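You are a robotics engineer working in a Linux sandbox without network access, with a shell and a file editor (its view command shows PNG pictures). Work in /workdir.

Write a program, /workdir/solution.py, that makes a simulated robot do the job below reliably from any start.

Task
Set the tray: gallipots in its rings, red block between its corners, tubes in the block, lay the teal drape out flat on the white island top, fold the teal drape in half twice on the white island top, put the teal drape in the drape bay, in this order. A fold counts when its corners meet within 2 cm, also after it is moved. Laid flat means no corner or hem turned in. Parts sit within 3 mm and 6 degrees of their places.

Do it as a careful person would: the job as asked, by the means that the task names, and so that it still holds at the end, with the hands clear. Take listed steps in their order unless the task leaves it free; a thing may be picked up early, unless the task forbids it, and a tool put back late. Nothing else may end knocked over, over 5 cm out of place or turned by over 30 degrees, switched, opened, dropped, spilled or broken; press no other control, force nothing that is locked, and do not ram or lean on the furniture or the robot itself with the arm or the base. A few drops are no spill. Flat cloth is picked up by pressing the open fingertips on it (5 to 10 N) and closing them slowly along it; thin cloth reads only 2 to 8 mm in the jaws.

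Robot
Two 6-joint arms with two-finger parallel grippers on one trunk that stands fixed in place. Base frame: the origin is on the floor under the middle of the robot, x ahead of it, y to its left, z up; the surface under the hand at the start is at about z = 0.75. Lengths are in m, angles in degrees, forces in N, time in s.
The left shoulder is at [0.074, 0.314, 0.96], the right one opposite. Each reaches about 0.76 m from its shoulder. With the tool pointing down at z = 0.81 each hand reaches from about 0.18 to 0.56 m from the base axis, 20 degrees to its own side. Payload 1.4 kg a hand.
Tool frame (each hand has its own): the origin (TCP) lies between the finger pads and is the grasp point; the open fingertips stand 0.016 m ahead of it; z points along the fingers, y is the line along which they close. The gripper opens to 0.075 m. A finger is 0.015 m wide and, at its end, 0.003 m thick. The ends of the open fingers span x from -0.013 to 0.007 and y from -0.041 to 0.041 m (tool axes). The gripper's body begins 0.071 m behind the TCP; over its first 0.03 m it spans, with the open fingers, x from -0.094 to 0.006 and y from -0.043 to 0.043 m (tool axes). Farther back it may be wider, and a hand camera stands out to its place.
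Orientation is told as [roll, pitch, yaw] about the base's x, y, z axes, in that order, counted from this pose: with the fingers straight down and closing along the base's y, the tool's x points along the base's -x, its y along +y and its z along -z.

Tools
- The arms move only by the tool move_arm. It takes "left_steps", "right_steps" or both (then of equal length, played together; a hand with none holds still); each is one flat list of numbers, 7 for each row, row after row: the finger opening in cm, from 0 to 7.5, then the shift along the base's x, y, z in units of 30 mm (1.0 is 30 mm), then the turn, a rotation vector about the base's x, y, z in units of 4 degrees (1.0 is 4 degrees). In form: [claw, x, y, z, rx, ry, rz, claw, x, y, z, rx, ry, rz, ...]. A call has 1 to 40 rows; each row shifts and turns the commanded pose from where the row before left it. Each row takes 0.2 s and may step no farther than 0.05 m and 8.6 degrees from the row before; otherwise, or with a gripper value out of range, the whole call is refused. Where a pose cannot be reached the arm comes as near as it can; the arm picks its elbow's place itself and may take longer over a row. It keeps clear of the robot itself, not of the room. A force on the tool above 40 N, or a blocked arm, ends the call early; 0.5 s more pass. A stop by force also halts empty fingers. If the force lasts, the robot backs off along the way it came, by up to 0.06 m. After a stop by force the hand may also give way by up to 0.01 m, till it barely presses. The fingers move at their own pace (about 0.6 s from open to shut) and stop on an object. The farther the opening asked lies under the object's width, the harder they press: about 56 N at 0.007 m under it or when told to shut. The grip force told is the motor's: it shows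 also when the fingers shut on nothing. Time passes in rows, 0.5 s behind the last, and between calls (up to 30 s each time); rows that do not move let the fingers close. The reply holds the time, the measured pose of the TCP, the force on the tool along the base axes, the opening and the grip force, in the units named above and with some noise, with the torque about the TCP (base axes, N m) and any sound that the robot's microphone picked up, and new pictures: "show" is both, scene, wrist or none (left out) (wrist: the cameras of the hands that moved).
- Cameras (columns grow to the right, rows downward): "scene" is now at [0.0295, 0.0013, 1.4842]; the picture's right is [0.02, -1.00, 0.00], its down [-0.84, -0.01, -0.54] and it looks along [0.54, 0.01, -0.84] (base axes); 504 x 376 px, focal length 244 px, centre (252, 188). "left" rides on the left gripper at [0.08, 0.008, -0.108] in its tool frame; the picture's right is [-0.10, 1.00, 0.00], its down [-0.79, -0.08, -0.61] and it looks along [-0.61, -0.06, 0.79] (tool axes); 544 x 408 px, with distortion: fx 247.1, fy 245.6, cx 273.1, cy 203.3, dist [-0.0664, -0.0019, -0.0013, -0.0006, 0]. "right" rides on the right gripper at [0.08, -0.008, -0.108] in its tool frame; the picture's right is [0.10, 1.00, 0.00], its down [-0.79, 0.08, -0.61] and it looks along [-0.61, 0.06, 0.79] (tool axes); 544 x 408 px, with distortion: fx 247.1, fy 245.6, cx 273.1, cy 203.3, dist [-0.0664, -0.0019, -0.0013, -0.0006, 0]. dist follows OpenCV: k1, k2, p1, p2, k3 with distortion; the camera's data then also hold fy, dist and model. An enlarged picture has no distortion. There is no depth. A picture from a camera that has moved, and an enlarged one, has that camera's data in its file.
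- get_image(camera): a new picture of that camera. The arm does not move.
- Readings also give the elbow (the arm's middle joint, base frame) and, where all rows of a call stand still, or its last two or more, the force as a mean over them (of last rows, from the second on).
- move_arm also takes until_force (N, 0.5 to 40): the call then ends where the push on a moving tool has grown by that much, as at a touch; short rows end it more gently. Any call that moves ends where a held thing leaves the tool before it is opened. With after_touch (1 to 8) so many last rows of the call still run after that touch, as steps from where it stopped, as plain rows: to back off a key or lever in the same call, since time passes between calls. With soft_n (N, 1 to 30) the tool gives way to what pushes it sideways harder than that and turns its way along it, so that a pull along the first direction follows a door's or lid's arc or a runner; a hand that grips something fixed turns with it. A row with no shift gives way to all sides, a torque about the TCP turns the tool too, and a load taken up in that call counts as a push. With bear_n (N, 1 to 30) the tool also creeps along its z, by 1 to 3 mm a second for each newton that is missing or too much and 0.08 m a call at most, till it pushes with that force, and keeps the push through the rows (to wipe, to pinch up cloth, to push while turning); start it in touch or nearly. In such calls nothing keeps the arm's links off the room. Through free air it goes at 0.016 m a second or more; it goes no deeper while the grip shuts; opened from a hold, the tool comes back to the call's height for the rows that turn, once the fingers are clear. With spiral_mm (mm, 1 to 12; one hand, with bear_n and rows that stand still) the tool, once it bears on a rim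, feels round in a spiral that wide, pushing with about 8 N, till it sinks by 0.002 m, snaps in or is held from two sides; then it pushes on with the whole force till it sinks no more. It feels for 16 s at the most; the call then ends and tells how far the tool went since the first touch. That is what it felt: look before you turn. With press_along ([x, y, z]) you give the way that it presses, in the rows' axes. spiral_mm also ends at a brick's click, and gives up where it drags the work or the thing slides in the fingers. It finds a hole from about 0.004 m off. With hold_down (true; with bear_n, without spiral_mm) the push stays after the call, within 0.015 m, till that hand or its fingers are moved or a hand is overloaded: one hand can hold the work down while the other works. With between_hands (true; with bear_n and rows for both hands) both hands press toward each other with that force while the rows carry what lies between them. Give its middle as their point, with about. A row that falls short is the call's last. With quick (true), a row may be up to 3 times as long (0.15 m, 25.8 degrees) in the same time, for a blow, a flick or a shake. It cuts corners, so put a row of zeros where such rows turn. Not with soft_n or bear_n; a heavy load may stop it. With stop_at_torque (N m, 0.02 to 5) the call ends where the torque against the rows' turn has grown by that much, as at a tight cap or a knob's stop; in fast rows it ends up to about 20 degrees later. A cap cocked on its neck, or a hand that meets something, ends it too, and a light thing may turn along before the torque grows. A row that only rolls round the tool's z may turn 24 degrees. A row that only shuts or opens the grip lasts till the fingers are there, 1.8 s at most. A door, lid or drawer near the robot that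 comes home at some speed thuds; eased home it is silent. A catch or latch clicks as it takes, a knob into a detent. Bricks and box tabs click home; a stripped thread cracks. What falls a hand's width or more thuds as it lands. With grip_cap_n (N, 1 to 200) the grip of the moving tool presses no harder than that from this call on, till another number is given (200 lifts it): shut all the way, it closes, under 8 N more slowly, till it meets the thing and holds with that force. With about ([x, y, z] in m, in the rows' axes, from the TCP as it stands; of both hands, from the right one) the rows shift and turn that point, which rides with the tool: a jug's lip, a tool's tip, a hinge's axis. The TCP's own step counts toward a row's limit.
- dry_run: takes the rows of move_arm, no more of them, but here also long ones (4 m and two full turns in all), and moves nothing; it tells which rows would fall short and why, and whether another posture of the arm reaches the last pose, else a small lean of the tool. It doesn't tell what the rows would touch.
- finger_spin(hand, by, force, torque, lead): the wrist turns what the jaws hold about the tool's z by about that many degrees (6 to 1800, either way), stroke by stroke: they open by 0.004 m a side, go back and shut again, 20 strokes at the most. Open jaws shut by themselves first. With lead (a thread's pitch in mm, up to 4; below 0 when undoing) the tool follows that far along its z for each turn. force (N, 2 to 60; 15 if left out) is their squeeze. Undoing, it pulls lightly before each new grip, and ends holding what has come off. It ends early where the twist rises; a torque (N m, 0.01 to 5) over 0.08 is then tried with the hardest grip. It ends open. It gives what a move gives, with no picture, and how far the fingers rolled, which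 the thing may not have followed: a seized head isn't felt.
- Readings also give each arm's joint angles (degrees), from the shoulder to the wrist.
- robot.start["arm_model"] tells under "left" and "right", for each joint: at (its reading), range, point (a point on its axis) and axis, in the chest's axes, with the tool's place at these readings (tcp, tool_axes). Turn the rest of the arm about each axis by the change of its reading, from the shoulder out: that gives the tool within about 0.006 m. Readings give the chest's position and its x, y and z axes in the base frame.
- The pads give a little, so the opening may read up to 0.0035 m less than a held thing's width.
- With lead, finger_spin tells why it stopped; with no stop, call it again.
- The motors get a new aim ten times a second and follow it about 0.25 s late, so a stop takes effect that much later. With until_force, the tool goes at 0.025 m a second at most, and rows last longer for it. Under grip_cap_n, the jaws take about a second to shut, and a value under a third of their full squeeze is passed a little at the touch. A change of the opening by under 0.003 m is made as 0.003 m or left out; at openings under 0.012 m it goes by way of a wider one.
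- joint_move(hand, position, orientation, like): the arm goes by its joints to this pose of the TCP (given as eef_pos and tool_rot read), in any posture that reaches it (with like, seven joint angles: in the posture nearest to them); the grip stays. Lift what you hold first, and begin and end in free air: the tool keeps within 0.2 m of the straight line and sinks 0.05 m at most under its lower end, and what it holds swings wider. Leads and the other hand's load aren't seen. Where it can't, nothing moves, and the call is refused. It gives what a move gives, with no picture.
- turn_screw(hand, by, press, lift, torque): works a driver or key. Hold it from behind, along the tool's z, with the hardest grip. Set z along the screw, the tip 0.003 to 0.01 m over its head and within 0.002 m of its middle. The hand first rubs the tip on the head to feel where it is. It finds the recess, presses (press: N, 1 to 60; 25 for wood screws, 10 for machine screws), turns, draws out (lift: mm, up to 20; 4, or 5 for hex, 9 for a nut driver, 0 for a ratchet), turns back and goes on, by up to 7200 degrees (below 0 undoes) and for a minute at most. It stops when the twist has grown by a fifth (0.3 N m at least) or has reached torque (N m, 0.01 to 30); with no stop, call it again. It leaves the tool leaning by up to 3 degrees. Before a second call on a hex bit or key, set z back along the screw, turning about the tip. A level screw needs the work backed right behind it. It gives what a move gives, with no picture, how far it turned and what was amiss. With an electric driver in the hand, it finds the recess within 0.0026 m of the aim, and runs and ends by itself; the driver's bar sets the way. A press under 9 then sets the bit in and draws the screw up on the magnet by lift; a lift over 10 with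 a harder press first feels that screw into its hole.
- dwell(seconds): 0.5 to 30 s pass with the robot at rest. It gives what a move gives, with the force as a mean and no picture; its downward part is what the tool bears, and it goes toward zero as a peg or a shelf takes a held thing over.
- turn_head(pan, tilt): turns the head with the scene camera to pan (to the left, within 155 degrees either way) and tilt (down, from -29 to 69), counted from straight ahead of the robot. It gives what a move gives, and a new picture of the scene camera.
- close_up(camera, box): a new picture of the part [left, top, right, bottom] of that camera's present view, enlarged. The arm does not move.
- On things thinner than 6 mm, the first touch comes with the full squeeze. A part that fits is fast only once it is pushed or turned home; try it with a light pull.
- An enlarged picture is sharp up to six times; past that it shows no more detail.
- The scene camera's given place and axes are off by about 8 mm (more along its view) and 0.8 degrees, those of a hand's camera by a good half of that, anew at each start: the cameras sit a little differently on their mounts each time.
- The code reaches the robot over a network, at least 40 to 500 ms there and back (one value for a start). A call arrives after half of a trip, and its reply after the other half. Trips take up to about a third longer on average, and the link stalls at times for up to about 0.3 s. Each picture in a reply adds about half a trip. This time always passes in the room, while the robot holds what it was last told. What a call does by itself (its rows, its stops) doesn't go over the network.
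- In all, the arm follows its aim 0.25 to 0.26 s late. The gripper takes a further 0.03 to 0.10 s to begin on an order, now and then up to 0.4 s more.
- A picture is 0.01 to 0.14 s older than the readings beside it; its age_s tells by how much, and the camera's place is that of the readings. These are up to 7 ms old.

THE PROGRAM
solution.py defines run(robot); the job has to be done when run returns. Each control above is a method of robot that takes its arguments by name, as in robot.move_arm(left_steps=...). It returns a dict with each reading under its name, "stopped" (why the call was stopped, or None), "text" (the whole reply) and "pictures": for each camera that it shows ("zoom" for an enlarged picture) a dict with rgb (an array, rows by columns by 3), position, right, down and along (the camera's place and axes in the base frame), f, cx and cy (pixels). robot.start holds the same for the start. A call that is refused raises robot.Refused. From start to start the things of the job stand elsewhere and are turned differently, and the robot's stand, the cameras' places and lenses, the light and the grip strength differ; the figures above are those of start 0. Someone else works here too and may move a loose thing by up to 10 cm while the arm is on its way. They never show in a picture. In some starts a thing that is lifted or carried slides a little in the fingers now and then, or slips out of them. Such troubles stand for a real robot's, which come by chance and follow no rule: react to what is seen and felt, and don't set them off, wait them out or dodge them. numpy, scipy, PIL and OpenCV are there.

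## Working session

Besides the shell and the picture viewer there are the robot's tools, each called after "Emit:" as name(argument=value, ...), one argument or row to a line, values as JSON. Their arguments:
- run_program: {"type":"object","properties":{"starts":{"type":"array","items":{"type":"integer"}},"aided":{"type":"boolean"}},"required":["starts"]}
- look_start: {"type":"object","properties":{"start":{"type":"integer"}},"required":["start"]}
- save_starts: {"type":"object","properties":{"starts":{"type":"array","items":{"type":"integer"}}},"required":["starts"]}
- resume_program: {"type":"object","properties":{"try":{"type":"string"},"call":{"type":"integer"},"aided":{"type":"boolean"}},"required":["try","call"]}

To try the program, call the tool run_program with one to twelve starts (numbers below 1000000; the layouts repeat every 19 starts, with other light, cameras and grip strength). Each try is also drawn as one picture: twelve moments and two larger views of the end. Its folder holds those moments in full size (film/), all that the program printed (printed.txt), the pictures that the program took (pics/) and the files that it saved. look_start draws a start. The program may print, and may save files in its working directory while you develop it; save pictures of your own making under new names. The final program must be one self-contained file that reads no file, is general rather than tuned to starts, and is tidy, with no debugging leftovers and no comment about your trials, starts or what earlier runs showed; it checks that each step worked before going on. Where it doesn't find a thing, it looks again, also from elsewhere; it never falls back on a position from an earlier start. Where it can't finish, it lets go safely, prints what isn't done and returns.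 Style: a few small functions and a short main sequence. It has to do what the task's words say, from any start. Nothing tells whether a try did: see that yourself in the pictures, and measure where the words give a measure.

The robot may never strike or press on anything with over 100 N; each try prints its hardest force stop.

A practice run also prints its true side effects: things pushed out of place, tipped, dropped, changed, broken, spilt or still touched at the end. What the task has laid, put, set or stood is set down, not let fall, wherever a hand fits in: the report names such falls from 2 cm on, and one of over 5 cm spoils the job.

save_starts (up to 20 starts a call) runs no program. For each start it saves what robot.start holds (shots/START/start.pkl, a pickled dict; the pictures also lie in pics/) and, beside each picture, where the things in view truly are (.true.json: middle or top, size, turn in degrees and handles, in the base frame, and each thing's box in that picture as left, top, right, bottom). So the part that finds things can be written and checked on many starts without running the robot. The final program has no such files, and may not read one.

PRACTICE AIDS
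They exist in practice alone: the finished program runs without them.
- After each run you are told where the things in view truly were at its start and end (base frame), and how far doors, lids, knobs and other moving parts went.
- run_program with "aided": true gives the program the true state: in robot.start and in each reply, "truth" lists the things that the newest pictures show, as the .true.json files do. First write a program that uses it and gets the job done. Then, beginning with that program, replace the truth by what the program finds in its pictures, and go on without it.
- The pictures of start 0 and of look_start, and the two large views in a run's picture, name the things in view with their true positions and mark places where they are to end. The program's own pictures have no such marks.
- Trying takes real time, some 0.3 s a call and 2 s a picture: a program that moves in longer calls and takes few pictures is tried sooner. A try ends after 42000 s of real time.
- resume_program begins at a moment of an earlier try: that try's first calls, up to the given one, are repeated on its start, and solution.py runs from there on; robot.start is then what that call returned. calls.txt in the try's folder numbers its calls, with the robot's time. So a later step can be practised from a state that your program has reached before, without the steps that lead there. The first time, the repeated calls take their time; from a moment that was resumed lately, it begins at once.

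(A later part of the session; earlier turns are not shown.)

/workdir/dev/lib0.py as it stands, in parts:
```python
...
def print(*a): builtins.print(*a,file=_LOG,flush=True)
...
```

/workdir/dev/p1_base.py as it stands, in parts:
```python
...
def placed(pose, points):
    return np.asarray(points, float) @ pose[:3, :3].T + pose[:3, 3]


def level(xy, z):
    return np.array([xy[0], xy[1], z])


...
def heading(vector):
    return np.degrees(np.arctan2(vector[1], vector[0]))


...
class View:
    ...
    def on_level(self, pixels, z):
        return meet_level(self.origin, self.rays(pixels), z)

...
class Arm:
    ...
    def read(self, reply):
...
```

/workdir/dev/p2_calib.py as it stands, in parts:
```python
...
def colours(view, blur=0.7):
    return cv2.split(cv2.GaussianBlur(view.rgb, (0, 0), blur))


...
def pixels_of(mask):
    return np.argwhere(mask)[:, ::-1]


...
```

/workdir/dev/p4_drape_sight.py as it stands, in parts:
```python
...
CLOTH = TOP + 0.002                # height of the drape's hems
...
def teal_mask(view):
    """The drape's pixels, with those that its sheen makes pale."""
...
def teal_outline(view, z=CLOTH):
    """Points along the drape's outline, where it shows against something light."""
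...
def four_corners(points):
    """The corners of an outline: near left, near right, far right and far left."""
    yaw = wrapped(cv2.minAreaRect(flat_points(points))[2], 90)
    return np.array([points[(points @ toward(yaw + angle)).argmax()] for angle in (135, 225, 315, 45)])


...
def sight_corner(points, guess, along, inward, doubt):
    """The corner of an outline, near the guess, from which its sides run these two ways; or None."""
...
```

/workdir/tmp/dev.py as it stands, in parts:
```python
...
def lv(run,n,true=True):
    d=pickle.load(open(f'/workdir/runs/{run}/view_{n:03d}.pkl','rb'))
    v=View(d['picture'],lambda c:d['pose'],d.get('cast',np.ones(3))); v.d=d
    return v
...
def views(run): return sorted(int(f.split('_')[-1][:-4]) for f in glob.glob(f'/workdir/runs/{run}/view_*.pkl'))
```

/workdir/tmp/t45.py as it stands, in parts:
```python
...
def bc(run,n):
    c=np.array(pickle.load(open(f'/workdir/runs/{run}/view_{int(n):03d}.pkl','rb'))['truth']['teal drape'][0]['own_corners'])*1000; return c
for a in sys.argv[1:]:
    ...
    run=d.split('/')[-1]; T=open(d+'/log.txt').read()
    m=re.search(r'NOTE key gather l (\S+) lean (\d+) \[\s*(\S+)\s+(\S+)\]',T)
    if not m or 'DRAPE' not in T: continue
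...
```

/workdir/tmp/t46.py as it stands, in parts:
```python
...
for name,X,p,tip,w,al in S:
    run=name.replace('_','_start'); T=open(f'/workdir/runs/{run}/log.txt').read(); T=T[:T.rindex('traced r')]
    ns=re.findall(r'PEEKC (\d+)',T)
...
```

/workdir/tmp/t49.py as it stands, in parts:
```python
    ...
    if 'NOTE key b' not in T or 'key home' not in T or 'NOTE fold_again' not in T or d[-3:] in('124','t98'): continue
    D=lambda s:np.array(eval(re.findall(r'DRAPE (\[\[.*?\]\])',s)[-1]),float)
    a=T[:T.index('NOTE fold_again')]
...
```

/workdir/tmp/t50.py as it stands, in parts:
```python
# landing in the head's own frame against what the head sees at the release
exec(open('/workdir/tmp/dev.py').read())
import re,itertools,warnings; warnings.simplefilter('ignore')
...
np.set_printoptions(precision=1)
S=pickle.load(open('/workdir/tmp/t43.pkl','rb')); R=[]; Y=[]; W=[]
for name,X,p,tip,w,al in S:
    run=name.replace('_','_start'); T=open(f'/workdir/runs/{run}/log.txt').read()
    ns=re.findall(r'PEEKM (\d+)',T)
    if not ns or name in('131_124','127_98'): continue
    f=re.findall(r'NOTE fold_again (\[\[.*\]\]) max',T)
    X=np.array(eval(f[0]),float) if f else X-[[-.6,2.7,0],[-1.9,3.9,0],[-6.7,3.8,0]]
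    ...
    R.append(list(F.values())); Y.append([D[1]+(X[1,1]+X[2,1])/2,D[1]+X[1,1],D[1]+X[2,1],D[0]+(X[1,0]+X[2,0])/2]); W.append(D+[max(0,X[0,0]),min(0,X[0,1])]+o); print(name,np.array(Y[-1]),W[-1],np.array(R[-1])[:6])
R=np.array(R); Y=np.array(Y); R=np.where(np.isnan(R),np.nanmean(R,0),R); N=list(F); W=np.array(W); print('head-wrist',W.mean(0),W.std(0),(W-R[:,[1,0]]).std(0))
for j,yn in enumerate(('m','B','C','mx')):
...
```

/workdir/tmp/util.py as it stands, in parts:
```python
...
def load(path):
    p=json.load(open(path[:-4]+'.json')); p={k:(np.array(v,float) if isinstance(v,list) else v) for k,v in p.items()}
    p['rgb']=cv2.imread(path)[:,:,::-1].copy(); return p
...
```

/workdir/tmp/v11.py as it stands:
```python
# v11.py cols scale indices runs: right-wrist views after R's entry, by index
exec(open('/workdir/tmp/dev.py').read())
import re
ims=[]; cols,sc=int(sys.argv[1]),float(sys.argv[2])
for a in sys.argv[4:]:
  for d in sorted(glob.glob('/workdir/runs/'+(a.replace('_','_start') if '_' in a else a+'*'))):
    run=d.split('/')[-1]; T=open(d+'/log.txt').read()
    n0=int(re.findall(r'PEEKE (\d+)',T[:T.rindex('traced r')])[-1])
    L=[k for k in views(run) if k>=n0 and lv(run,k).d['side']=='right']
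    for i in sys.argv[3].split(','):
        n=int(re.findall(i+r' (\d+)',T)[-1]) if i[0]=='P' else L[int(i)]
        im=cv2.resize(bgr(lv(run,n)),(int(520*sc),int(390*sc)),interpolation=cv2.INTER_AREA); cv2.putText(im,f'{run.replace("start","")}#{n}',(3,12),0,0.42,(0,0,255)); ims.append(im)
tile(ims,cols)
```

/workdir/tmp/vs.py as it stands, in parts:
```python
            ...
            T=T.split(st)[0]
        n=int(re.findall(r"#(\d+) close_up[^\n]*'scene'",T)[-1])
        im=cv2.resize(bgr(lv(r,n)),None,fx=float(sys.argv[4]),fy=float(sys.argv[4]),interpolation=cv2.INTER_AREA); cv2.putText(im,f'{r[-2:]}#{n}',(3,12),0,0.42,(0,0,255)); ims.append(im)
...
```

```bash
cd /workdir && cat > tmp/t51.py <<'E'
# as t50, with the head's frame tied to the truth by the survey before the gather
exec(open('/workdir/tmp/dev.py').read())
import re,itertools,warnings; warnings.simplefilter('ignore')
def log(*a): pass
np.set_printoptions(precision=1)
S=pickle.load(open('/workdir/tmp/t43.pkl','rb')); R=[]; Y=[]; W=[]
for name,X,p,tip,w,al in S:
    run=name.replace('_','_start'); T=open(f'/workdir/runs/{run}/log.txt').read()
    ns=re.findall(r'PEEKM (\d+)',T)
    if not ns or name in('131_124','127_98','130_115') or 'NOTE fold_again' not in T: continue
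    a=T[:T.index('NOTE fold_again')]; C=np.array(eval(re.findall(r'DRAPE (\[\[.*?\]\])',a)[-1]))/1000
    v0=lv(run,int(re.findall(r'#(\d+) close_up',a[:a.index('key gather')])[-1])); c0=np.array(v0.d['truth']['teal drape'][0]['own_corners'])[:,:3]
    P=teal_outline(v0); seen=sight_corner(P,four_corners(P)[1],al,w,0.03); M=np.c_[w,al]
    off=seen@M-[c0[2]@w,(c0[1:3]@al).min()]
    C=(C@M+off-tip@M)*1000; z=tip[2]+0.008
    v=lv(run,int(ns[-1]))
    u=(teal_outline(v,z)-tip)@M*1000
    r,g,b=colours(v); dark=(~teal_mask(v))&(g<0.45*np.percentile(g,90)); dark=cv2.morphologyEx(dark.astype(np.uint8),cv2.MORPH_OPEN,np.ones((7,7)))>0
    d=(v.on_level(pixels_of(dark),z)-tip)@M*1000; d=d[(np.abs(d)<30).all(1)]; d=d[d[:,0]<d[:,0].min()+3]; t=np.r_[d[:,0].min(),d[:,1].mean()]
    u=u[np.abs(u[:,1]+15)<30]; u=u[u[:,1]<t[1]]
    e=lambda a,b:np.median(u[(u[:,0]-t[0]>a)&(u[:,0]-t[0]<b),1])
    top=u[(u[:,0]-t[0]>-5)&(u[:,0]-t[0]<30)]
    o=(tip-sight_corner(p,level(tip,CLOTH)+w*0.029-al*0.023,al,-w,0.03))@M*1000
    F=dict(t=t[1],tx=t[0],ext=top[:,1].min(),hi=top[:,0].max(),e0=e(-3,6),e20=e(-25,-15),e50=e(-55,-45),e100=e(-105,-95),h=heading(w),diag=(top@[1,-1]).max(),flare=top[:,1].min()-e(-25,-15))
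    R.append(list(F.values())); Y.append([(C[1,1]+C[2,1])/2,C[1,1],C[2,1],(C[1,0]+C[2,0])/2]); W.append(np.r_[C[[0,3],0].max(),C[[0,3],1].min()]+o); print(name,np.array(Y[-1]),W[-1],np.array(R[-1])[:6],(c0[1]-c0[2])*1000)
R=np.array(R); Y=np.array(Y); R=np.where(np.isnan(R),np.nanmean(R,0),R); N=list(F); W=np.array(W); print('head-wrist',W.mean(0),W.std(0),(W-R[:,[1,0]]).std(0),'landing-wrist',(Y[:,[3,0]]-W).std(0),'means',Y.mean(0))
for j,yn in enumerate(('m','B','C','mx')):
  print(yn,Y[:,j].std().round(1))
  for k in(1,2):
    L=[]
    for c in itertools.combinations(range(len(N)),k):
        A=np.c_[R[:,c],np.ones(len(R))]; H=A@np.linalg.pinv(A); res=(Y[:,j]-H@Y[:,j])/(1-np.diag(H)); L.append((res.std().round(1),[N[i] for i in c],(np.linalg.pinv(A)@Y[:,j]).round(2).tolist()))
    for l in sorted(L)[:3]: print('   ',*l)
E
python3 tmp/t51.py
```

```text
127_100 [-14.  -13.  -14.9  39.9] [ 7.6 13.7] [  0.7   6.2 -20.6  19.1 -17.1 -13.3] [ 7. -1. 12.]
127_104 [ -9.6  -7.  -12.2  39.6] [ 6.5 16. ] [ -3.    4.1 -24.7  15.  -21.1 -13.4] [ 5.  6. 18.]
127_110 [ -9.1  -4.  -14.2  34.9] [ 3.8 12.8] [ -2.3   1.1 -15.9   9.5 -13.9 -10.2] [11. -4. 13.]
127_111 [ -9.8 -10.8  -8.7  41.3] [12.6  7.2] [  4.2  15.2 -19.   35.7 -14.3  -8. ] [ 6. -5. 13.]
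127_114 [-13.4 -14.3 -12.4  45.3] [11.7 10. ] [  2.8   9.2 -16.   22.8 -12.6 -11.7] [ 6. -3. 15.]
127_116 [ -6.3  -1.4 -11.2  37.2] [5.9 1.3] [  0.7   2.4 -17.1  12.2 -15.6 -12.9] [ 7. -7. 13.]
127_117 [-11.5  -6.5 -16.5  42.8] [12.  10.7] [  1.5  10.7 -19.5  26.7 -18.5 -15.8] [10. -2. 12.]
127_118 [-19.2 -21.6 -16.8  35. ] [ 6.7 10.9] [ -1.4   6.9 -23.7  19.8 -19.5 -14.1] [ 9. -4. 12.]
127_119 [ -1.4   7.1 -10.   38.1] [9.7 3.7] [ -3.7   4.1  -8.9   4.7  -7.9 -10.8] [ 9. -4. 14.]
131_110 [-24.4 -25.5 -23.2  25.9] [-2.7  4.7] [ -0.6  -1.1 -21.1  12.  -18.1 -12.5] [ 6. -8. 12.]
131_114 [-14.1 -15.  -13.2  40.4] [ 6.6 11.2] [  2.9   8.  -11.6  15.2  -9.5  -8. ] [ 7. -4. 14.]
131_116 [-16.4 -15.8 -17.   33.6] [ 3.7 14.7] [ -0.4   3.5 -20.   16.  -17.1 -12.4] [ 12. -10.  12.]
131_117 [-14.1 -16.1 -12.1  44.1] [14.6 13.8] [  0.7  10.3 -21.7  27.6 -20.  -18.1] [10.  5. 19.]
131_119 [-15.8 -15.2 -16.4  35.7] [3.2 4.1] [ -1.    4.2 -15.6  11.9 -13.3 -10.9] [ 9. -1. 17.]
131_120 [-27.2 -27.1 -27.3  32.7] [5.2 0.7] [ -0.8   2.2 -23.6  14.9 -20.6 -14.2] [ 6. -5. 14.]
131_121 [ -9.   -7.8 -10.2  40.2] [ 4.1 13.1] [  2.6   7.5 -15.3  21.9 -13.6  -9.4] [ 10. -11.  10.]
131_122 [-17.  -15.8 -18.1  32.6] [ 4.1 15.5] [ -1.3   7.1 -15.7  15.5 -11.7  -7.1] [ 8. -3. 13.]
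131_123 [-18.1 -16.5 -19.6  37.7] [4.8 2. ] [ -3.5   6.4 -25.7  18.7 -22.6 -19. ] [ 6. -1. 12.]
131_125 [-16.  -13.  -19.   36.8] [5.8 6.1] [ -1.7   3.7 -19.2  15.1 -17.1 -12.5] [ 7. -1. 13.]
131_82 [-10.1  -3.  -17.3  37.6] [1.  3.7] [ -1.   -1.  -16.    7.3 -13.6  -8.6] [ 7. -6. 10.]
head-wrist [6.3 8.8] [4.1 5. ] [2.5 5.1] landing-wrist [2.5 7.1] means [-13.8 -12.1 -15.5  37.6]
m 5.8
    5.4 ['ext'] [0.79, 0.78]
    5.6 ['e0'] [0.78, -1.42]
    5.8 ['flare'] [0.97, -7.58]
    5.1 ['e0', 'h'] [0.99, 1.2, 4.56]
    5.1 ['ext', 'h'] [0.88, 0.98, 4.68]
    5.2 ['e20', 'h'] [1.43, 1.98, 7.89]
B 8.0
    7.6 ['ext'] [1.09, 8.03]
    7.9 ['flare'] [1.42, -3.05]
    8.0 ['e0'] [1.02, 4.11]
    6.9 ['ext', 'h'] [1.23, 1.52, 14.07]
    7.0 ['e0', 'h'] [1.33, 1.8, 13.07]
    7.0 ['e20', 'h'] [1.98, 2.9, 18.35]
C 4.5
    4.3 ['tx'] [0.56, -18.65]
    4.4 ['e0'] [0.54, -6.95]
    4.4 ['ext'] [0.49, -6.47]
    3.9 ['tx', 'diag'] [1.0, -0.27, -11.54]
    3.9 ['tx', 'e0'] [0.54, 0.52, -10.33]
    3.9 ['tx', 'ext'] [0.57, 0.5, -9.48]
mx 4.4
    3.7 ['tx'] [0.77, 33.33]
    4.1 ['hi'] [0.33, 31.86]
    4.2 ['t'] [0.96, 37.8]
    3.1 ['tx', 'h'] [0.78, 0.81, 35.06]
    3.4 ['hi', 'flare'] [0.42, 0.77, 35.28]
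    3.4 ['tx', 'e100'] [0.78, -0.19, 30.26]
```

```bash
cd /workdir && cat > tmp/t52.py <<'E'
# drift of the lower corners during the lay-over of fold 2
exec(open('/workdir/tmp/dev.py').read())
import re
np.set_printoptions(precision=1); R=[]
for d in sorted(glob.glob('/workdir/runs/131*')+glob.glob('/workdir/runs/127*')):
    run=d.split('/')[-1]; T=open(d+'/log.txt').read()
    if 'PEEKR' not in T: continue
    n0=int(re.findall(r'PEEKE (\d+)',T)[-1]); n1=int(re.findall(r'PEEKR (\d+)',T)[-1])
    L=[v for v in (lv(run,k) for k in views(run) if n0<k<=n1) if v.d['side']=='right']
    C=np.array([v.d['truth']['teal drape'][0]['own_corners'] for v in L])[:,:,:3]*1000
    R.append(np.r_[(C[-1,3]-C[0,3])[:2],(C[-1,3]-C[1,3])[:2],C[0,0]-C[0,3],C[-1,0]-C[-1,3]]); print(run,R[-1])
print(np.mean(R,0),np.std(R,0))
E
python3 tmp/t52.py; grep -n "def zoom" -A22 dev/p*.py | cut -c1-170; grep -n "def head_views" -A10 dev/p*.py | cut -c1-170;  grep -n "def feel_top" -A22 dev/p*.py | cut -c1-170
```

```text
127_start100 [14.  0.  7. -1. -1.  9. 20.  2.  2.  9.]
127_start104 [26.  4. 22.  4. -1.  2. 13.  0.  0.  9.]
127_start110 [31. 25. 31. 25.  2.  6.  4.  3.  2.  4.]
127_start111 [-2.  0. -2.  0.  1.  5. 18.  2. -4. 11.]
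127_start114 [ 3.  0.  3.  0.  0.  6. 21.  4. -1.  9.]
127_start116 [ 7. -3.  7. -3. -3.  1. 21. -1. -5. 13.]
127_start117 [12.  2. 12.  2.  1. 16. 20.  2.  6. 11.]
127_start118 [ 8.  9.  8.  9. -2.  9. 22.  2. -2. 10.]
127_start119 [22.  5. 15.  4.  1.  0. 16.  1. -3. 11.]
127_start98 [34.  8. 34.  9.  0. 11. 19.  2.  5.  8.]
131_start110 [ 2.  0.  2.  0.  2.  2. 13.  2. -1. 10.]
131_start114 [-2.  1. -2.  1.  2. -2.  8.  2. -2.  7.]
131_start116 [ 5.  2.  5.  2. -5.  8. 18. -3.  6. 17.]
131_start117 [17.  3. 15.  3.  0. 16. 21.  0.  7. 15.]
131_start119 [-1.  0. -1.  0.  1.  0. 16.  2. -3.  9.]
131_start120 [14. 16. 14. 16. -4.  1. 18. -2. -4. 12.]
131_start121 [14.  9. 14.  9.  2.  5. 18.  3. -4.  5.]
131_start122 [ 1. -3.  1. -3.  1.  8. 19.  1. -1. 10.]
131_start123 [ 1.  0.  1.  0. -3.  4. 20.  0. -4.  9.]
131_start124 [13.  1. 14.  1.  0.  7. 21.  0.  6. 21.]
131_start125 [ 5.  1.  4.  1. -4. 11. 25.  1.  0. 11.]
131_start82 [ 1.  3.  1.  3. -2.  3. 19.  0. -4.  2.]
[10.2  3.8  9.3  3.7 -0.5  5.8 17.7  1.  -0.2 10.1] [10.3  6.3  9.8  6.4  2.1  4.8  4.6  1.6  3.8  4. ]
dev/p1_base.py:362:    def zoom(self, points, arm=None):
dev/p1_base.py-363-        """A picture from this arm's camera, or from the head's, enlarged to hold these points."""
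dev/p1_base.py-364-        whole = self.scene
dev/p1_base.py-365-        if arm:
dev/p1_base.py-366-            whole, hand = self.eyes[arm]
dev/p1_base.py-367-            points = placed(hand @ np.linalg.inv(arm.pose), points)
dev/p1_base.py-368-        pixels, size = whole.project(points), whole.size
dev/p1_base.py-369-        half = size / 2 * np.clip((np.ptp(pixels, axis=0) / size).max(), 1 / 6, 1)
dev/p1_base.py-370-        middle = np.clip((pixels.min(0) + pixels.max(0)) / 2, half, size - half)
dev/p1_base.py-371-        box = [int(round(edge)) for edge in (*(middle - half), *(middle + half))]
dev/p1_base.py-372-        return self.view(self.call("close_up", camera=arm.side if arm else "scene", box=box)["pictures"]["zoom"], arm)
dev/p1_base.py-373-
dev/p1_base.py-374-    def play(self, aims, openings=None, **options):
dev/p1_base.py-375-        """Sends the arms through joint aims; returns why they were stopped, or None."""
dev/p1_base.py-376-        if self.clearance(aims) < 0.008:
dev/p1_base.py-377-            raise Failed("the arms would get in each other's way")
dev/p1_base.py-378-        rows, longest = {arm: [] for arm in aims}, (0.14, 24) if options.get("quick") else (0.047, 8)
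dev/p1_base.py-379-        for index in range(len(next(iter(aims.values())))):
dev/p1_base.py-380-            ends = {arm: (arm.aim, aims[arm][index]) for arm in aims}
dev/p1_base.py-381-            parts = max(steps_needed(arm.forward(a)[0], arm.forward(b)[0], *longest) for arm, (a, b) in ends.items())
dev/p1_base.py-382-            for arm, (a, b) in ends.items():
dev/p1_base.py-383-                opening = openings[arm][index] if openings else arm.opening
dev/p1_base.py-384-                rows[arm] += [arm.row(a + (b - a) * (part + 1) / parts, opening) for part in range(parts)]
dev/p2_calib.py:210:def head_views(rig):
dev/p2_calib.py-211-    """Whole pictures from the head, first towards the middle of the work and then round about."""
dev/p2_calib.py-212-    for pan, tilt in ((-6, 58), (-30, 55), (20, 55), (0, 45)):
dev/p2_calib.py-213-        rig.scene = rig.view(rig.call("turn_head", pan=pan, tilt=tilt)["pictures"]["scene"])
dev/p2_calib.py-214-        yield rig.scene
dev/p2_calib.py-215-
dev/p2_calib.py-216-
dev/p2_calib.py-217-def get_bearings(rig):
dev/p2_calib.py-218-    """Finds the tray, and learns from its marks how the cameras and the hands really stand."""
dev/p2_calib.py-219-    rig.travel({arm: rest_pose(arm) for arm in rig.arms})
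dev/p2_calib.py-220-    place = next((place for place in map(search_tray, head_views(rig)) if place is not None), None)
dev/p1_base.py:448:    def feel_top(self, arm, pose, force):
dev/p1_base.py-449-        """Presses till the surface is felt where it is expected."""
dev/p1_base.py-450-        for _ in range(3):
dev/p1_base.py-451-            if abs(self.press(arm, pose, force)) < 0.004:
dev/p1_base.py-452-                return
dev/p1_base.py-453-
dev/p1_base.py-454-    def grip(self, arms, opening, steps=1, **options):
dev/p1_base.py-455-        openings = {arm: np.linspace(arm.opening, opening, steps + 1)[1:] for arm in arms}
dev/p1_base.py-456-        return self.play({arm: [arm.aim] * steps for arm in arms}, openings, **options)
dev/p1_base.py-457-
```

```bash
cd /workdir && cat > tmp/t53.py <<'E'
# wrist sightings of the lower corner against the head's frame, stage by stage
exec(open('/workdir/tmp/dev.py').read())
import re,warnings; warnings.simplefilter('ignore')
def log(*a): pass
np.set_printoptions(precision=0)
S=pickle.load(open('/workdir/tmp/t43.pkl','rb')); R=[]
for name,X,p,tip,w,al in S:
    run=name.replace('_','_start'); T=open(f'/workdir/runs/{run}/log.txt').read()
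    if name in('131_124','127_98','130_115') or 'NOTE fold_again' not in T: continue
    a=T[:T.index('NOTE fold_again')]
    v0=lv(run,int(re.findall(r'#(\d+) close_up',a[:a.index('key gather')])[-1])); c0=np.array(v0.d['truth']['teal drape'][0]['own_corners'])[:,:3]
    P=teal_outline(v0); seen=sight_corner(P,four_corners(P)[1],al,w,0.03); M=np.c_[w,al]
    off=seen@M-[c0[2]@w,(c0[1:3]@al).min()]
    n0=int(re.findall(r'PEEKE (\d+)',T)[-1]); n1=int(re.findall(r'PEEKR (\d+)',T)[-1])
    L=[v for v in (lv(run,k) for k in views(run) if n0<k<=n1) if v.d['side']=='right']; L=L[:5]+L[-1:]
    C=np.array([v.d['truth']['teal drape'][0]['own_corners'] for v in L])[:,:,:3]; E=[]
    for v,c in zip(L,C):
        s=sight_corner(teal_outline(v),level(c[3]+M@off,CLOTH),al,-w,0.04); E.append([np.nan]*2 if s is None else ((s-c[3])@M-off)*1000)
    E=np.array(E); low=re.findall(r'obstacle r (\S+)',a[a.rindex('traced l'):])
    print(name,'ey',E[:,1],'ex',E[:,0],'drift y',np.diff(C[:,3,1])*1000,'x',np.diff(C[:,3,0])*1000,'Dz',(C[-1,3,2]*1000-750).round(),'A-D',(C[-1,0]-C[-1,3])[1:]*1000,'tipz',np.array([v.d['tool'][2,3] for v in L[3:]])*1000-750,'Cz',(C[-1,2,2]*1000-750).round())
    R.append(E.T)
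R=np.array(R); np.set_printoptions(precision=1); print(np.nanmean(R,0),np.nanstd(R,0))
E
python3 tmp/t53.py | sed 's/\. / /g; s/\.\]/]/g; s/  */ /g'; grep -n "def press" -A32 dev/p1_base.py | cut -c1-170
```

```text
127_100 ey [ nan -6 -3 -13 -14 -14] ex [ nan -8 -10 -7 -8 -6] drift y [ 1 0 -1 2 -2] x [7 0 0 7 0] Dz 1.0 A-D [2 9] tipz [28 33 32] Cz 51.0
127_104 ey [ nan -8 -6 -17 -17 -18] ex [nan -8 -7 -7 -6 -5] drift y [0 0 1 0 3] x [ 4 0 5 3 14] Dz 1.0 A-D [0 9] tipz [30 32 33] Cz 53.0
127_110 ey [ -7 -8 -6 -15 -18 -14] ex [-5 -3 -4 -1 -4 -1] drift y [ 0 0 11 6 8] x [ 0 0 4 9 18] Dz 1.0 A-D [2 4] tipz [24 30 30] Cz 49.0
127_111 ey [ nan -8 -6 -15 -16 -14] ex [ nan -11 -11 -12 -12 -11] drift y [0 0 0 0 0] x [ 0 0 -2 0 0] Dz 1.0 A-D [-4 11] tipz [30 34 32] Cz 47.0
127_114 ey [ -6 -4 -4 -15 -13 -12] ex [-13 -9 -12 -9 -7 -8] drift y [ 0 0 -1 0 1] x [ 0 0 -1 0 4] Dz 1.0 A-D [-1 9] tipz [27 32 32] Cz 53.0
127_116 ey [-1 -1 -0 -7 -7 -8] ex [-8 -4 -3 -3 -5 -5] drift y [ 0 -1 -4 0 2] x [ 0 0 -1 3 5] Dz 1.0 A-D [-5 13] tipz [33 33 31] Cz 49.0
127_117 ey [ -3 -5 -4 -11 -11 -11] ex [-12 -15 -15 -13 -11 -10] drift y [ 0 0 3 -1 0] x [0 0 2 1 9] Dz 1.0 A-D [ 6 11] tipz [29 34 32] Cz 50.0
127_118 ey [ 2 1 -1 -14 -15 -15] ex [-8 -4 -8 -7 -5 -5] drift y [ 0 0 9 1 -1] x [0 0 5 2 1] Dz 1.0 A-D [-2 10] tipz [32 34 31] Cz 51.0
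127_119 ey [nan -2 -1 -7 -8 -9] ex [nan -8 -5 -6 -7 -8] drift y [1 0 0 1 3] x [7 0 0 7 8] Dz 1.0 A-D [-3 11] tipz [30 33 30] Cz 46.0
131_110 ey [nan -4 -5 -7 -7 -8] ex [nan 4 4 3 4 5] drift y [0 0 0 0 0] x [0 0 1 1 0] Dz 1.0 A-D [-1 10] tipz [31 32 30] Cz 49.0
131_114 ey [ nan -11 -8 -16 -13 -14] ex [nan -9 -8 -6 -6 -4] drift y [0 0 1 0 0] x [ 0 0 -2 0 0] Dz 1.0 A-D [-2 7] tipz [31 33 31] Cz 49.0
131_116 ey [ nan -6 -7 -17 -17 -17] ex [nan -5 -4 -4 -5 -4] drift y [0 0 2 0 0] x [0 0 0 5 0] Dz 1.0 A-D [ 6 17] tipz [32 31 30] Cz 48.0
131_117 ey [ nan -1 -0 -12 -12 -14] ex [ nan -13 -14 -12 -13 -12] drift y [ 0 0 4 0 -1] x [ 2 0 -1 4 12] Dz 1.0 A-D [ 7 15] tipz [26 33 30] Cz 52.0
131_119 ey [-1 -0 0 -9 -8 -9] ex [-5 -2 -1 -1 -2 -1] drift y [0 0 0 0 0] x [ 0 0 -2 1 0] Dz 1.0 A-D [-3 9] tipz [29 33 30] Cz 48.0
131_120 ey [nan -3 -1 -6 -6 -8] ex [nan -3 -3 -5 -5 -6] drift y [0 0 8 1 7] x [0 0 3 3 8] Dz 1.0 A-D [-4 12] tipz [29 28 30] Cz 42.0
131_121 ey [ 11 8 -10 -17 -19 -17] ex [ 2 1 1 -2 -2 -1] drift y [0 0 6 2 1] x [0 0 7 6 1] Dz 2.0 A-D [-4 5] tipz [30 30 31] Cz 50.0
131_122 ey [ -7 -9 -8 -19 -14 -17] ex [-5 -4 -4 -3 -3 -2] drift y [ 0 0 -2 -1 0] x [ 0 0 -1 2 0] Dz 1.0 A-D [-1 10] tipz [33 36 31] Cz 50.0
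131_123 ey [ 0 0 3 -5 -8 -7] ex [-12 -10 -7 -4 -5 -5] drift y [0 0 0 0 0] x [ 0 0 -2 2 1] Dz 1.0 A-D [-4 9] tipz [36 33 32] Cz 50.0
131_125 ey [nan -4 -4 -8 -8 -9] ex [nan -8 -8 -4 -4 -4] drift y [ 0 0 1 1 -1] x [ 1 0 -1 5 0] Dz 2.0 A-D [ 0 11] tipz [32 32 30] Cz 47.0
131_82 ey [-3 -3 -1 -6 -7 -8] ex [ 1 2 2 0 0 -1] drift y [0 0 0 0 3] x [ 0 0 -2 0 3] Dz 1.0 A-D [-4 2] tipz [27 31 31] Cz 45.0
[[ -6.4 -5.9 -5.8 -5.3 -5.3 -4.6]
 [ -1.5 -3.8 -3.6 -11.7 -11.9 -12 ]] [[4.7 4.9 5 4.1 3.9 3.9]
 [5.1 4.2 3.4 4.6 4.1 3.6]]
439:    def press(self, arm, pose, force):
440-        """Presses on a surface that is expected at this pose; returns how much lower it was felt."""
441-        self.move({arm: [shifted(pose, UP * 0.012)]}, speed=0.1)
442-        stages = [(0.009, 0), (0.006, 0), (0.003, 0), (0, 0), (0, 1 / 3), (0, 2 / 3), (0, 1)]
443-        self.play({arm: [arm.aims([shifted(pose, UP * z)], -UP * force * part)[0] for z, part in stages]})
444-        lower = pose[2, 3] - arm.point[2] - force * SAG
445-        arm.correct_by(UP * lower)
446-        return lower
447-
448-    def feel_top(self, arm, pose, force):
449-        """Presses till the surface is felt where it is expected."""
450-        for _ in range(3):
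451-            if abs(self.press(arm, pose, force)) < 0.004:
452-                return
453-
454-    def grip(self, arms, opening, steps=1, **options):
455-        openings = {arm: np.linspace(arm.opening, opening, steps + 1)[1:] for arm in arms}
456-        return self.play({arm: [arm.aim] * steps for arm in arms}, openings, **options)
457-
```

```bash
cd /workdir && cat > tmp/t54.py <<'E'
# landing against the hands' postures
exec(open('/workdir/tmp/dev.py').read())
import re,itertools,warnings; warnings.simplefilter('ignore')
def log(*a): pass
np.set_printoptions(precision=0)
S=pickle.load(open('/workdir/tmp/t43.pkl','rb')); R=[]; Y=[]
for name,X,p,tip,w,al in S:
    run=name.replace('_','_start'); T=open(f'/workdir/runs/{run}/log.txt').read()
    ns=re.findall(r'PEEKM (\d+)',T)
    if not ns or name in('131_124','127_98'): continue
    v=lv(run,int(ns[-1])); z=tip[2]+0.008; M=np.c_[w,al]
    u=(teal_outline(v,z)-tip)@M*1000
    r,g,b=colours(v); dark=(~teal_mask(v))&(g<0.45*np.percentile(g,90)); dark=cv2.morphologyEx(dark.astype(np.uint8),cv2.MORPH_OPEN,np.ones((7,7)))>0
    d=(v.on_level(pixels_of(dark),z)-tip)@M*1000; d=d[(np.abs(d)<30).all(1)]; d=d[d[:,0]<d[:,0].min()+3]; t=np.r_[d[:,0].min(),d[:,1].mean()]
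    u=u[np.abs(u[:,1]+15)<30]; u=u[u[:,1]<t[1]]
    e=lambda a,b:np.median(u[(u[:,0]-t[0]>a)&(u[:,0]-t[0]<b),1])
    top=u[(u[:,0]-t[0]>-5)&(u[:,0]-t[0]<30)]
    o=(tip-sight_corner(p,level(tip,CLOTH)+w*0.029-al*0.023,al,-w,0.03))@M*1000
    Lp,Rp=v.d['arms']; a=T[:T.rindex('traced r')]
    gl,gr,cx,cy=map(float,re.findall(r'trace r \((\d+), (\d+)\) \[(\S+), (\S+)\]',a)[-1])
    v0=lv(run,int(re.findall(r'#(\d+) close_up',a[:a.index('key gather')])[-1])); c0=four_corners(teal_outline(v0))
    at=np.array(re.findall(r'r n=\d+ at \[(.*?)\]',a)[-1].split(),float)
    sp=(placed(Lp,[0,0,.016])-tip)@M*1000
    F=dict(h=heading(w),y=tip[1]*1000,x=tip[0]*1000,lean=np.degrees(np.arcsin(Rp[:3,2]@al)),roll=np.degrees(np.arcsin(Rp[2,1])),gl=gl,gr=gr,spx=sp[0],spy=sp[1],follow=(np.array([cx,cy,0])-c0[1]*1000)@al,grip=(at-c0[1])@al*1000,
        reach=(at*1000-[cx,cy,0])@al,flare=top[:,1].min()-e(-25,-15),ext=top[:,1].min()-t[1])
    R.append(list(F.values())); Y.append([(X[1,1]+X[2,1])/2-o[1],X[1,1]-o[1],X[2,1]-o[1],X[1,1]-X[2,1]]); print(name,np.array(Y[-1]),np.array(R[-1]))
R=np.array(R); Y=np.array(Y); R=np.where(np.isnan(R),np.nanmean(R,0),R); N=list(F); print(N)
for j,yn in enumerate(('m','B','C','b')):
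  print(yn,Y[:,j].std().round(1))
  for k in(1,2,3):
    L=[]
    for c in itertools.combinations(range(len(N)),k):
        A=np.c_[R[:,c],np.ones(len(R))]; H=A@np.linalg.pinv(A); res=(Y[:,j]-H@Y[:,j])/(1.0001-np.diag(H)); L.append((res.std().round(1),[N[i] for i in c],(np.linalg.pinv(A)@Y[:,j]).round(2).tolist()))
    for l in sorted(L)[:3]: print('   ',*l)
E
python3 tmp/t54.py | sed 's/\. / /g; s/\.\]/]/g; s/  */ /g'
```

```text
127_100 [-25 -23 -28 5] [ 1 -268 446 30 18 24 54 -26 151 19 23 4 -7 -21]
127_104 [-23 -20 -25 5] [ -2 -318 454 30 18 24 54 -38 146 15 19 4 -11 -22]
127_110 [-19 -15 -24 9] [ -4 -290 446 30 24 30 54 -19 148 6 10 5 -6 -14]
127_111 [-16 -18 -14 -4] [ -6 -285 415 24 30 24 54 -8 146 20 23 4 -11 -23]
127_114 [-20 -21 -19 -2] [ -2 -255 422 24 25 30 54 -21 147 19 19 0 -4 -19]
127_116 [-10 -6 -15 9] [ 2 -285 432 24 18 24 54 -29 150 -0 0 0 -4 -18]
127_117 [-21 -16 -26 10] [ -0 -257 426 24 24 24 54 -3 148 22 25 2 -4 -21]
127_118 [-31 -33 -28 -5] [ -2 -299 425 30 19 24 54 -8 145 11 20 9 -10 -22]
127_119 [ -9 -3 -16 13] [ -1 -256 441 36 24 24 54 -25 135 14 17 3 2 -5]
130_115 [-27 -32 -22 -10] [ -2 -278 440 30 24 36 54 -25 139 24 23 -1 -8 -20]
131_110 [-31 -33 -29 -4] [ -5 -333 412 30 24 36 54 -3 143 10 13 3 -9 -20]
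131_114 [-25 -24 -25 1] [ -5 -270 414 24 24 24 54 -5 149 12 11 -1 -4 -14]
131_116 [-30 -29 -30 1] [ -4 -295 422 30 24 24 54 -13 151 8 11 3 -8 -20]
131_117 [-20 -23 -18 -5] [ 2 -264 435 24 24 24 54 -7 145 27 33 6 -4 -22]
131_119 [-15 -14 -15 1] [ -2 -246 419 30 24 24 54 -14 139 16 19 3 -5 -15]
131_120 [-32 -32 -32 0] [ -2 -246 434 36 24 24 54 -21 135 10 16 6 -9 -23]
131_121 [-22 -20 -23 3] [ -4 -258 441 24 24 30 54 -4 161 6 7 0 -6 -18]
131_122 [-31 -30 -31 1] [ -4 -284 429 30 24 30 54 -19 154 11 10 -0 -9 -14]
131_123 [-23 -21 -25 4] [ -1 -324 418 24 19 24 54 -8 140 15 25 10 -7 -22]
131_125 [-21 -17 -24 7] [ -2 -265 429 30 24 24 54 -7 155 12 19 6 -7 -18]
131_82 [-15 -7 -24 17] [ -2 -255 419 36 24 24 54 -14 143 4 8 4 -7 -15]
137_138 [-28 -27 -29 2] [ -5 -264 431 36 24 24 54 -17 142 16 19 3 -7 -12]
137_139 [-23 -22 -24 2] [ -2 -255 414 30 24 24 54 -3 150 -0 3 3 -7 -18]
137_140 [-31 -34 -28 -6] [ -3 -248 427 30 25 12 54 -17 142 23 30 6 -14 -32]
137_141 [-19 -17 -20 3] [ -2 -271 438 24 24 24 54 -17 153 11 13 3 -3 -17]
137_142 [-23 -23 -23 0] [ -3 -321 424 24 24 24 54 -12 154 10 14 4 -7 -20]
137_143 [-42 -44 -39 -5] [ -6 -295 419 30 24 24 54 15 154 4 5 1 -17 -32]
137_144 [-19 -16 -21 5] [ -1 -243 428 36 24 24 54 -16 139 9 15 6 -2 -17]
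137_145 [-10 -3 -17 14] [ 1 -248 440 24 24 42 54 -12 137 20 20 -0 -1 -14]
137_146 [-31 -32 -31 -1] [ -1 -258 420 24 24 30 54 -5 142 5 9 4 -6 -21]
137_147 [-26 -23 -29 6] [ -1 -302 439 36 17 24 48 -30 137 14 20 6 -4 -10]
137_148 [-13 -4 -23 19] [ -3 -302 426 24 24 30 54 -26 157 6 9 3 -1 -15]
137_149 [-33 -34 -32 -2] [ -7 -264 411 24 30 12 54 -2 128 5 15 10 -19 -33]
['h', 'y', 'x', 'lean', 'roll', 'gl', 'gr', 'spx', 'spy', 'follow', 'grip', 'reach', 'flare', 'ext']
m 7.5
 5.4 ['flare'] [1.29, -14.42]
 6.3 ['ext'] [0.79, -8.12]
 6.9 ['h'] [1.76, -18.9]
 5.3 ['gr', 'flare'] [1.06, 1.31, -71.1]
 5.4 ['spx', 'flare'] [-0.12, 1.18, -16.79]
 5.5 ['lean', 'flare'] [-0.23, 1.28, -7.99]
 5.2 ['gr', 'spx', 'flare'] [1.44, -0.16, 1.19, -94.64]
 5.3 ['lean', 'spx', 'flare'] [-0.35, -0.17, 1.13, -7.9]
 5.4 ['gl', 'gr', 'flare'] [-0.18, 1.16, 1.43, -71.29]
B 10.0
 7.3 ['flare'] [1.73, -10.0]
 8.1 ['ext'] [1.13, -0.28]
 9.3 ['h'] [2.29, -16.2]
 7.2 ['gr', 'flare'] [1.0, 1.76, -63.42]
 7.2 ['spx', 'flare'] [-0.17, 1.58, -13.37]
 7.4 ['follow', 'flare'] [-0.19, 1.77, -7.45]
 7.1 ['gr', 'spx', 'flare'] [1.5, -0.21, 1.59, -94.79]
 7.3 ['gr', 'reach', 'flare'] [1.15, 0.32, 1.83, -72.59]
 7.3 ['h', 'gr', 'ext'] [1.58, 2.23, 1.07, -117.89]
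C 5.7
 4.8 ['flare'] [0.84, -18.84]
 5.5 ['ext'] [0.45, -15.96]
 5.5 ['h'] [1.22, -21.6]
 4.6 ['gr', 'flare'] [1.12, 0.87, -78.77]
 4.7 ['lean', 'flare'] [-0.32, 0.83, -9.88]
 4.8 ['follow', 'flare'] [0.16, 0.81, -21.01]
 4.6 ['gr', 'spx', 'flare'] [1.37, -0.11, 0.79, -94.5]
 4.6 ['gr', 'spy', 'flare'] [1.31, -0.12, 0.9, -72.04]
 4.6 ['lean', 'gr', 'flare'] [-0.26, 0.78, 0.86, -53.08]
b 6.7
 5.6 ['ext'] [0.68, 15.68]
 5.8 ['flare'] [0.89, 8.84]
 6.6 ['h'] [1.06, 5.4]
 5.5 ['follow', 'flare'] [-0.35, 0.96, 13.56]
 5.6 ['follow', 'ext'] [-0.24, 0.66, 18.38]
 5.6 ['gr', 'ext'] [0.56, 0.7, -13.87]
 5.4 ['h', 'follow', 'ext'] [0.87, -0.32, 0.56, 19.48]
 5.5 ['follow', 'grip', 'flare'] [-0.65, 0.3, 1.02, 12.97]
 5.5 ['follow', 'reach', 'flare'] [-0.35, 0.3, 1.02, 12.97]
```

```bash
cd /workdir && cat > tmp/t55.py <<'E'
import sys,glob,re,numpy as np
np.set_printoptions(precision=1,suppress=True,linewidth=200)
R=[]
for r in sys.argv[1:]:
  for d in sorted(glob.glob(f'/workdir/runs/{r}*')):
    T=open(d+'/log.txt').read(); S={n:eval(v) for n,v in re.findall(r'NOTE (fold_once|turned|t) (\[\[.*\]\]) max',T)[::-1]}
    if len(S)==3: R.append([S['fold_once'],S['turned'],S['t']])
R=np.array(R,float); print(len(R))
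for k in range(3): print(np.median(R[:,k],0).ravel(),R[:,k].std(0).ravel(),(np.linalg.norm(R[:,k],axis=-1)<20).mean(0),(np.linalg.norm(R[:,k,:,:2],axis=-1)<20).mean(0))
print((np.linalg.norm(R[:,:2],axis=-1).max(2).min(1)<20).mean())
E
python3 tmp/t55.py 121 125 127 131
```

```text
24
[-8. -1. 19.  4.  8. 13.] [4.8 2.6 4.7 4.  2.1 2.3] [0.4 0.9] [1. 1.]
[ 0.  6. 19.  7. -4. 13.] [2.1 4.6 4.4 2.  4.2 2.2] [0.5 0.9] [1. 1.]
[ 0.   4.5 18.5  2.   5.5  1. ] [2.2 4.8 4.3 5.6 9.3 4.3] [0.5 0.9] [1.  0.9]
0.5
```

```bash
cd /workdir && cat > tmp/t56.py <<'E'
exec(open('/workdir/tmp/dev.py').read())
import re,itertools,warnings; warnings.simplefilter('ignore')
def log(*a): pass
S=pickle.load(open('/workdir/tmp/t43.pkl','rb')); U=[]; Y=[]
for name,X,p,tip,w,al in S:
    run=name.replace('_','_start'); T=open(f'/workdir/runs/{run}/log.txt').read()
    ns=re.findall(r'PEEKM (\d+)',T)
    if not ns or name in('131_124','127_98'): continue
    u=(teal_outline(lv(run,int(ns[-1])),tip[2])-tip)@np.c_[w,-al]*1000; U.append(u[(u[:,1]>0)&(u[:,1]<50)])
    o=(tip-sight_corner(p,level(tip,CLOTH)+w*0.029-al*0.023,al,-w,0.03))@np.c_[w,al]*1000
    Y.append([(X[1,1]+X[2,1])/2-o[1],(X[1,0]+X[2,0]-X[0,0])/2-o[0]])
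Y=np.array(Y); L=[]
for lo in(0,10):
 for hi in(25,35,45,60):
  for b0,b1 in((-10,0),(-15,-5),(-20,-5),(-20,-10),(-30,-10),(-40,-10),(-40,-20),(-50,0)):
   for fn in(np.median,np.min):
    f=np.array([u[(u[:,0]>min(lo,u[:,0].max()-1))&(u[:,0]<hi),1].max()-fn(u[(u[:,0]>b0)&(u[:,0]<b1),1]) for u in U])
    A=np.c_[f,np.ones(len(f))]; H=A@np.linalg.pinv(A); res=(Y[:,0]-H@Y[:,0])/(1-np.diag(H)); L.append((res.std().round(2),lo,hi,b0,b1,fn.__name__,(np.linalg.pinv(A)@Y[:,0]).round(2).tolist(),f.mean().round(1),np.abs(res).max().round()))
for lo in(-10,-15,-20,-30):
  for hi in(25,35,45,60):
    for nm,g in dict(ptp=lambda u:np.ptp(u[:,1]),slope=lambda u:np.polyfit(*u.T,1)[0]*30,rise=lambda u:np.polyfit(*u.T,1)[0]*np.ptp(u[:,0])).items():
        f=np.array([g(u[(u[:,0]>lo)&(u[:,0]<hi)]) for u in U])
        A=np.c_[f,np.ones(len(f))]; H=A@np.linalg.pinv(A); res=(Y[:,0]-H@Y[:,0])/(1-np.diag(H)); L.append((res.std().round(2),lo,hi,0,0,nm,(np.linalg.pinv(A)@Y[:,0]).round(2).tolist(),f.mean().round(1),np.abs(res).max().round()))
L.sort()
for l in L[:8]+[l for l in L if l[5] in('ptp','slope','rise')][:8]+L[len(L)//2:][:1]: print(*l)
E
python3 tmp/t56.py
```

```text
Traceback (most recent call last):
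  File "/workdir/tmp/t56.py", line 17, in <module>
    f=np.array([u[(u[:,0]>min(lo,u[:,0].max()-1))&(u[:,0]<hi),1].max()-fn(u[(u[:,0]>b0)&(u[:,0]<b1),1]) for u in U])
                ~~~~~~~~~~~~~~~~~~~~~~~~~~~~~~~~~~~~~~~~~~~~~~~~~~~~^^
ValueError: zero-size array to reduction operation maximum which has no identity
```

```bash
cd /workdir && sed -i 's/for lo in(0,10):/for lo in(-10,-3):/' tmp/t56.py && python3 tmp/t56.py
```

```text
4.71 -15 25 0 0 rise [-1.33, -16.13] 5.2 10.0
4.74 -3 25 -20 -5 median [-1.56, -12.85] 6.6 10.0
4.76 -20 25 0 0 rise [-1.21, -16.33] 5.6 11.0
4.77 -10 25 -20 -5 median [-1.58, -12.68] 6.6 10.0
4.77 -3 25 -20 -10 median [-1.48, -13.13] 6.7 10.0
4.78 -3 25 -15 -5 median [-1.68, -12.47] 6.3 9.0
4.79 -3 25 -15 -5 min [-1.56, -12.34] 6.9 10.0
4.8 -10 25 -20 -10 median [-1.5, -12.97] 6.8 10.0
4.71 -15 25 0 0 rise [-1.33, -16.13] 5.2 10.0
4.76 -20 25 0 0 rise [-1.21, -16.33] 5.6 11.0
4.82 -10 25 0 0 rise [-1.46, -16.29] 4.7 10.0
4.98 -30 25 0 0 rise [-1.06, -16.76] 6.0 11.0
5.06 -20 25 0 0 slope [-1.57, -16.81] 4.0 11.0
5.08 -15 25 0 0 slope [-1.5, -16.74] 4.3 11.0
5.18 -30 25 0 0 slope [-1.74, -17.07] 3.5 12.0
5.25 -10 25 0 0 slope [-1.38, -17.06] 4.4 11.0
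5.24 -3 35 -15 -5 median [-1.37, -13.86] 6.7 12.0
```

```bash
cd /workdir && for r in 131_start124 127_start98; do tac runs/$r/log.txt | awk '/NOTE fold_again/,/traced l/' | tac | grep "free right\|home\|PEEK[FR]\|fold_again" | tr '\n' ';' | sed 's/NOTE //g'; echo; done; python3 tmp/v11.py 5 0.7 2,3,4,5,PEEKM 131_124 127_98
```

```text
free right ([-13, 41], [-13, 12]);free right ([3, 3], [-8, 15]);free right None;PEEKF 178;free right ([0, -1], [-18, 13]);free right None;PEEKF 182;free right None;key home [4, 0, -1];free right None;key home [1, -1, 0];PEEKR 192;fold_again [[0, 5, 20], [-8, 15, 5], [-5, 18, 6]] max 20;
free right None;free right ([-11, -7], [-21, 7]);free right ([0, -1], [-21, 6]);PEEKF 182;free right ([-1, -3], [20, 4]);free right ([9, 2], [28, 6]);PEEKF 188;free right ([11, 1], [28, 7]);key home [18, -2, 1];free right None;key home [-4, -2, -3];free right None;key home [-1, -2, -2];PEEKR 201;fold_again [[3, 4, 2], [-9, -10, -1], [-14, -11, 17]] max 27;
```

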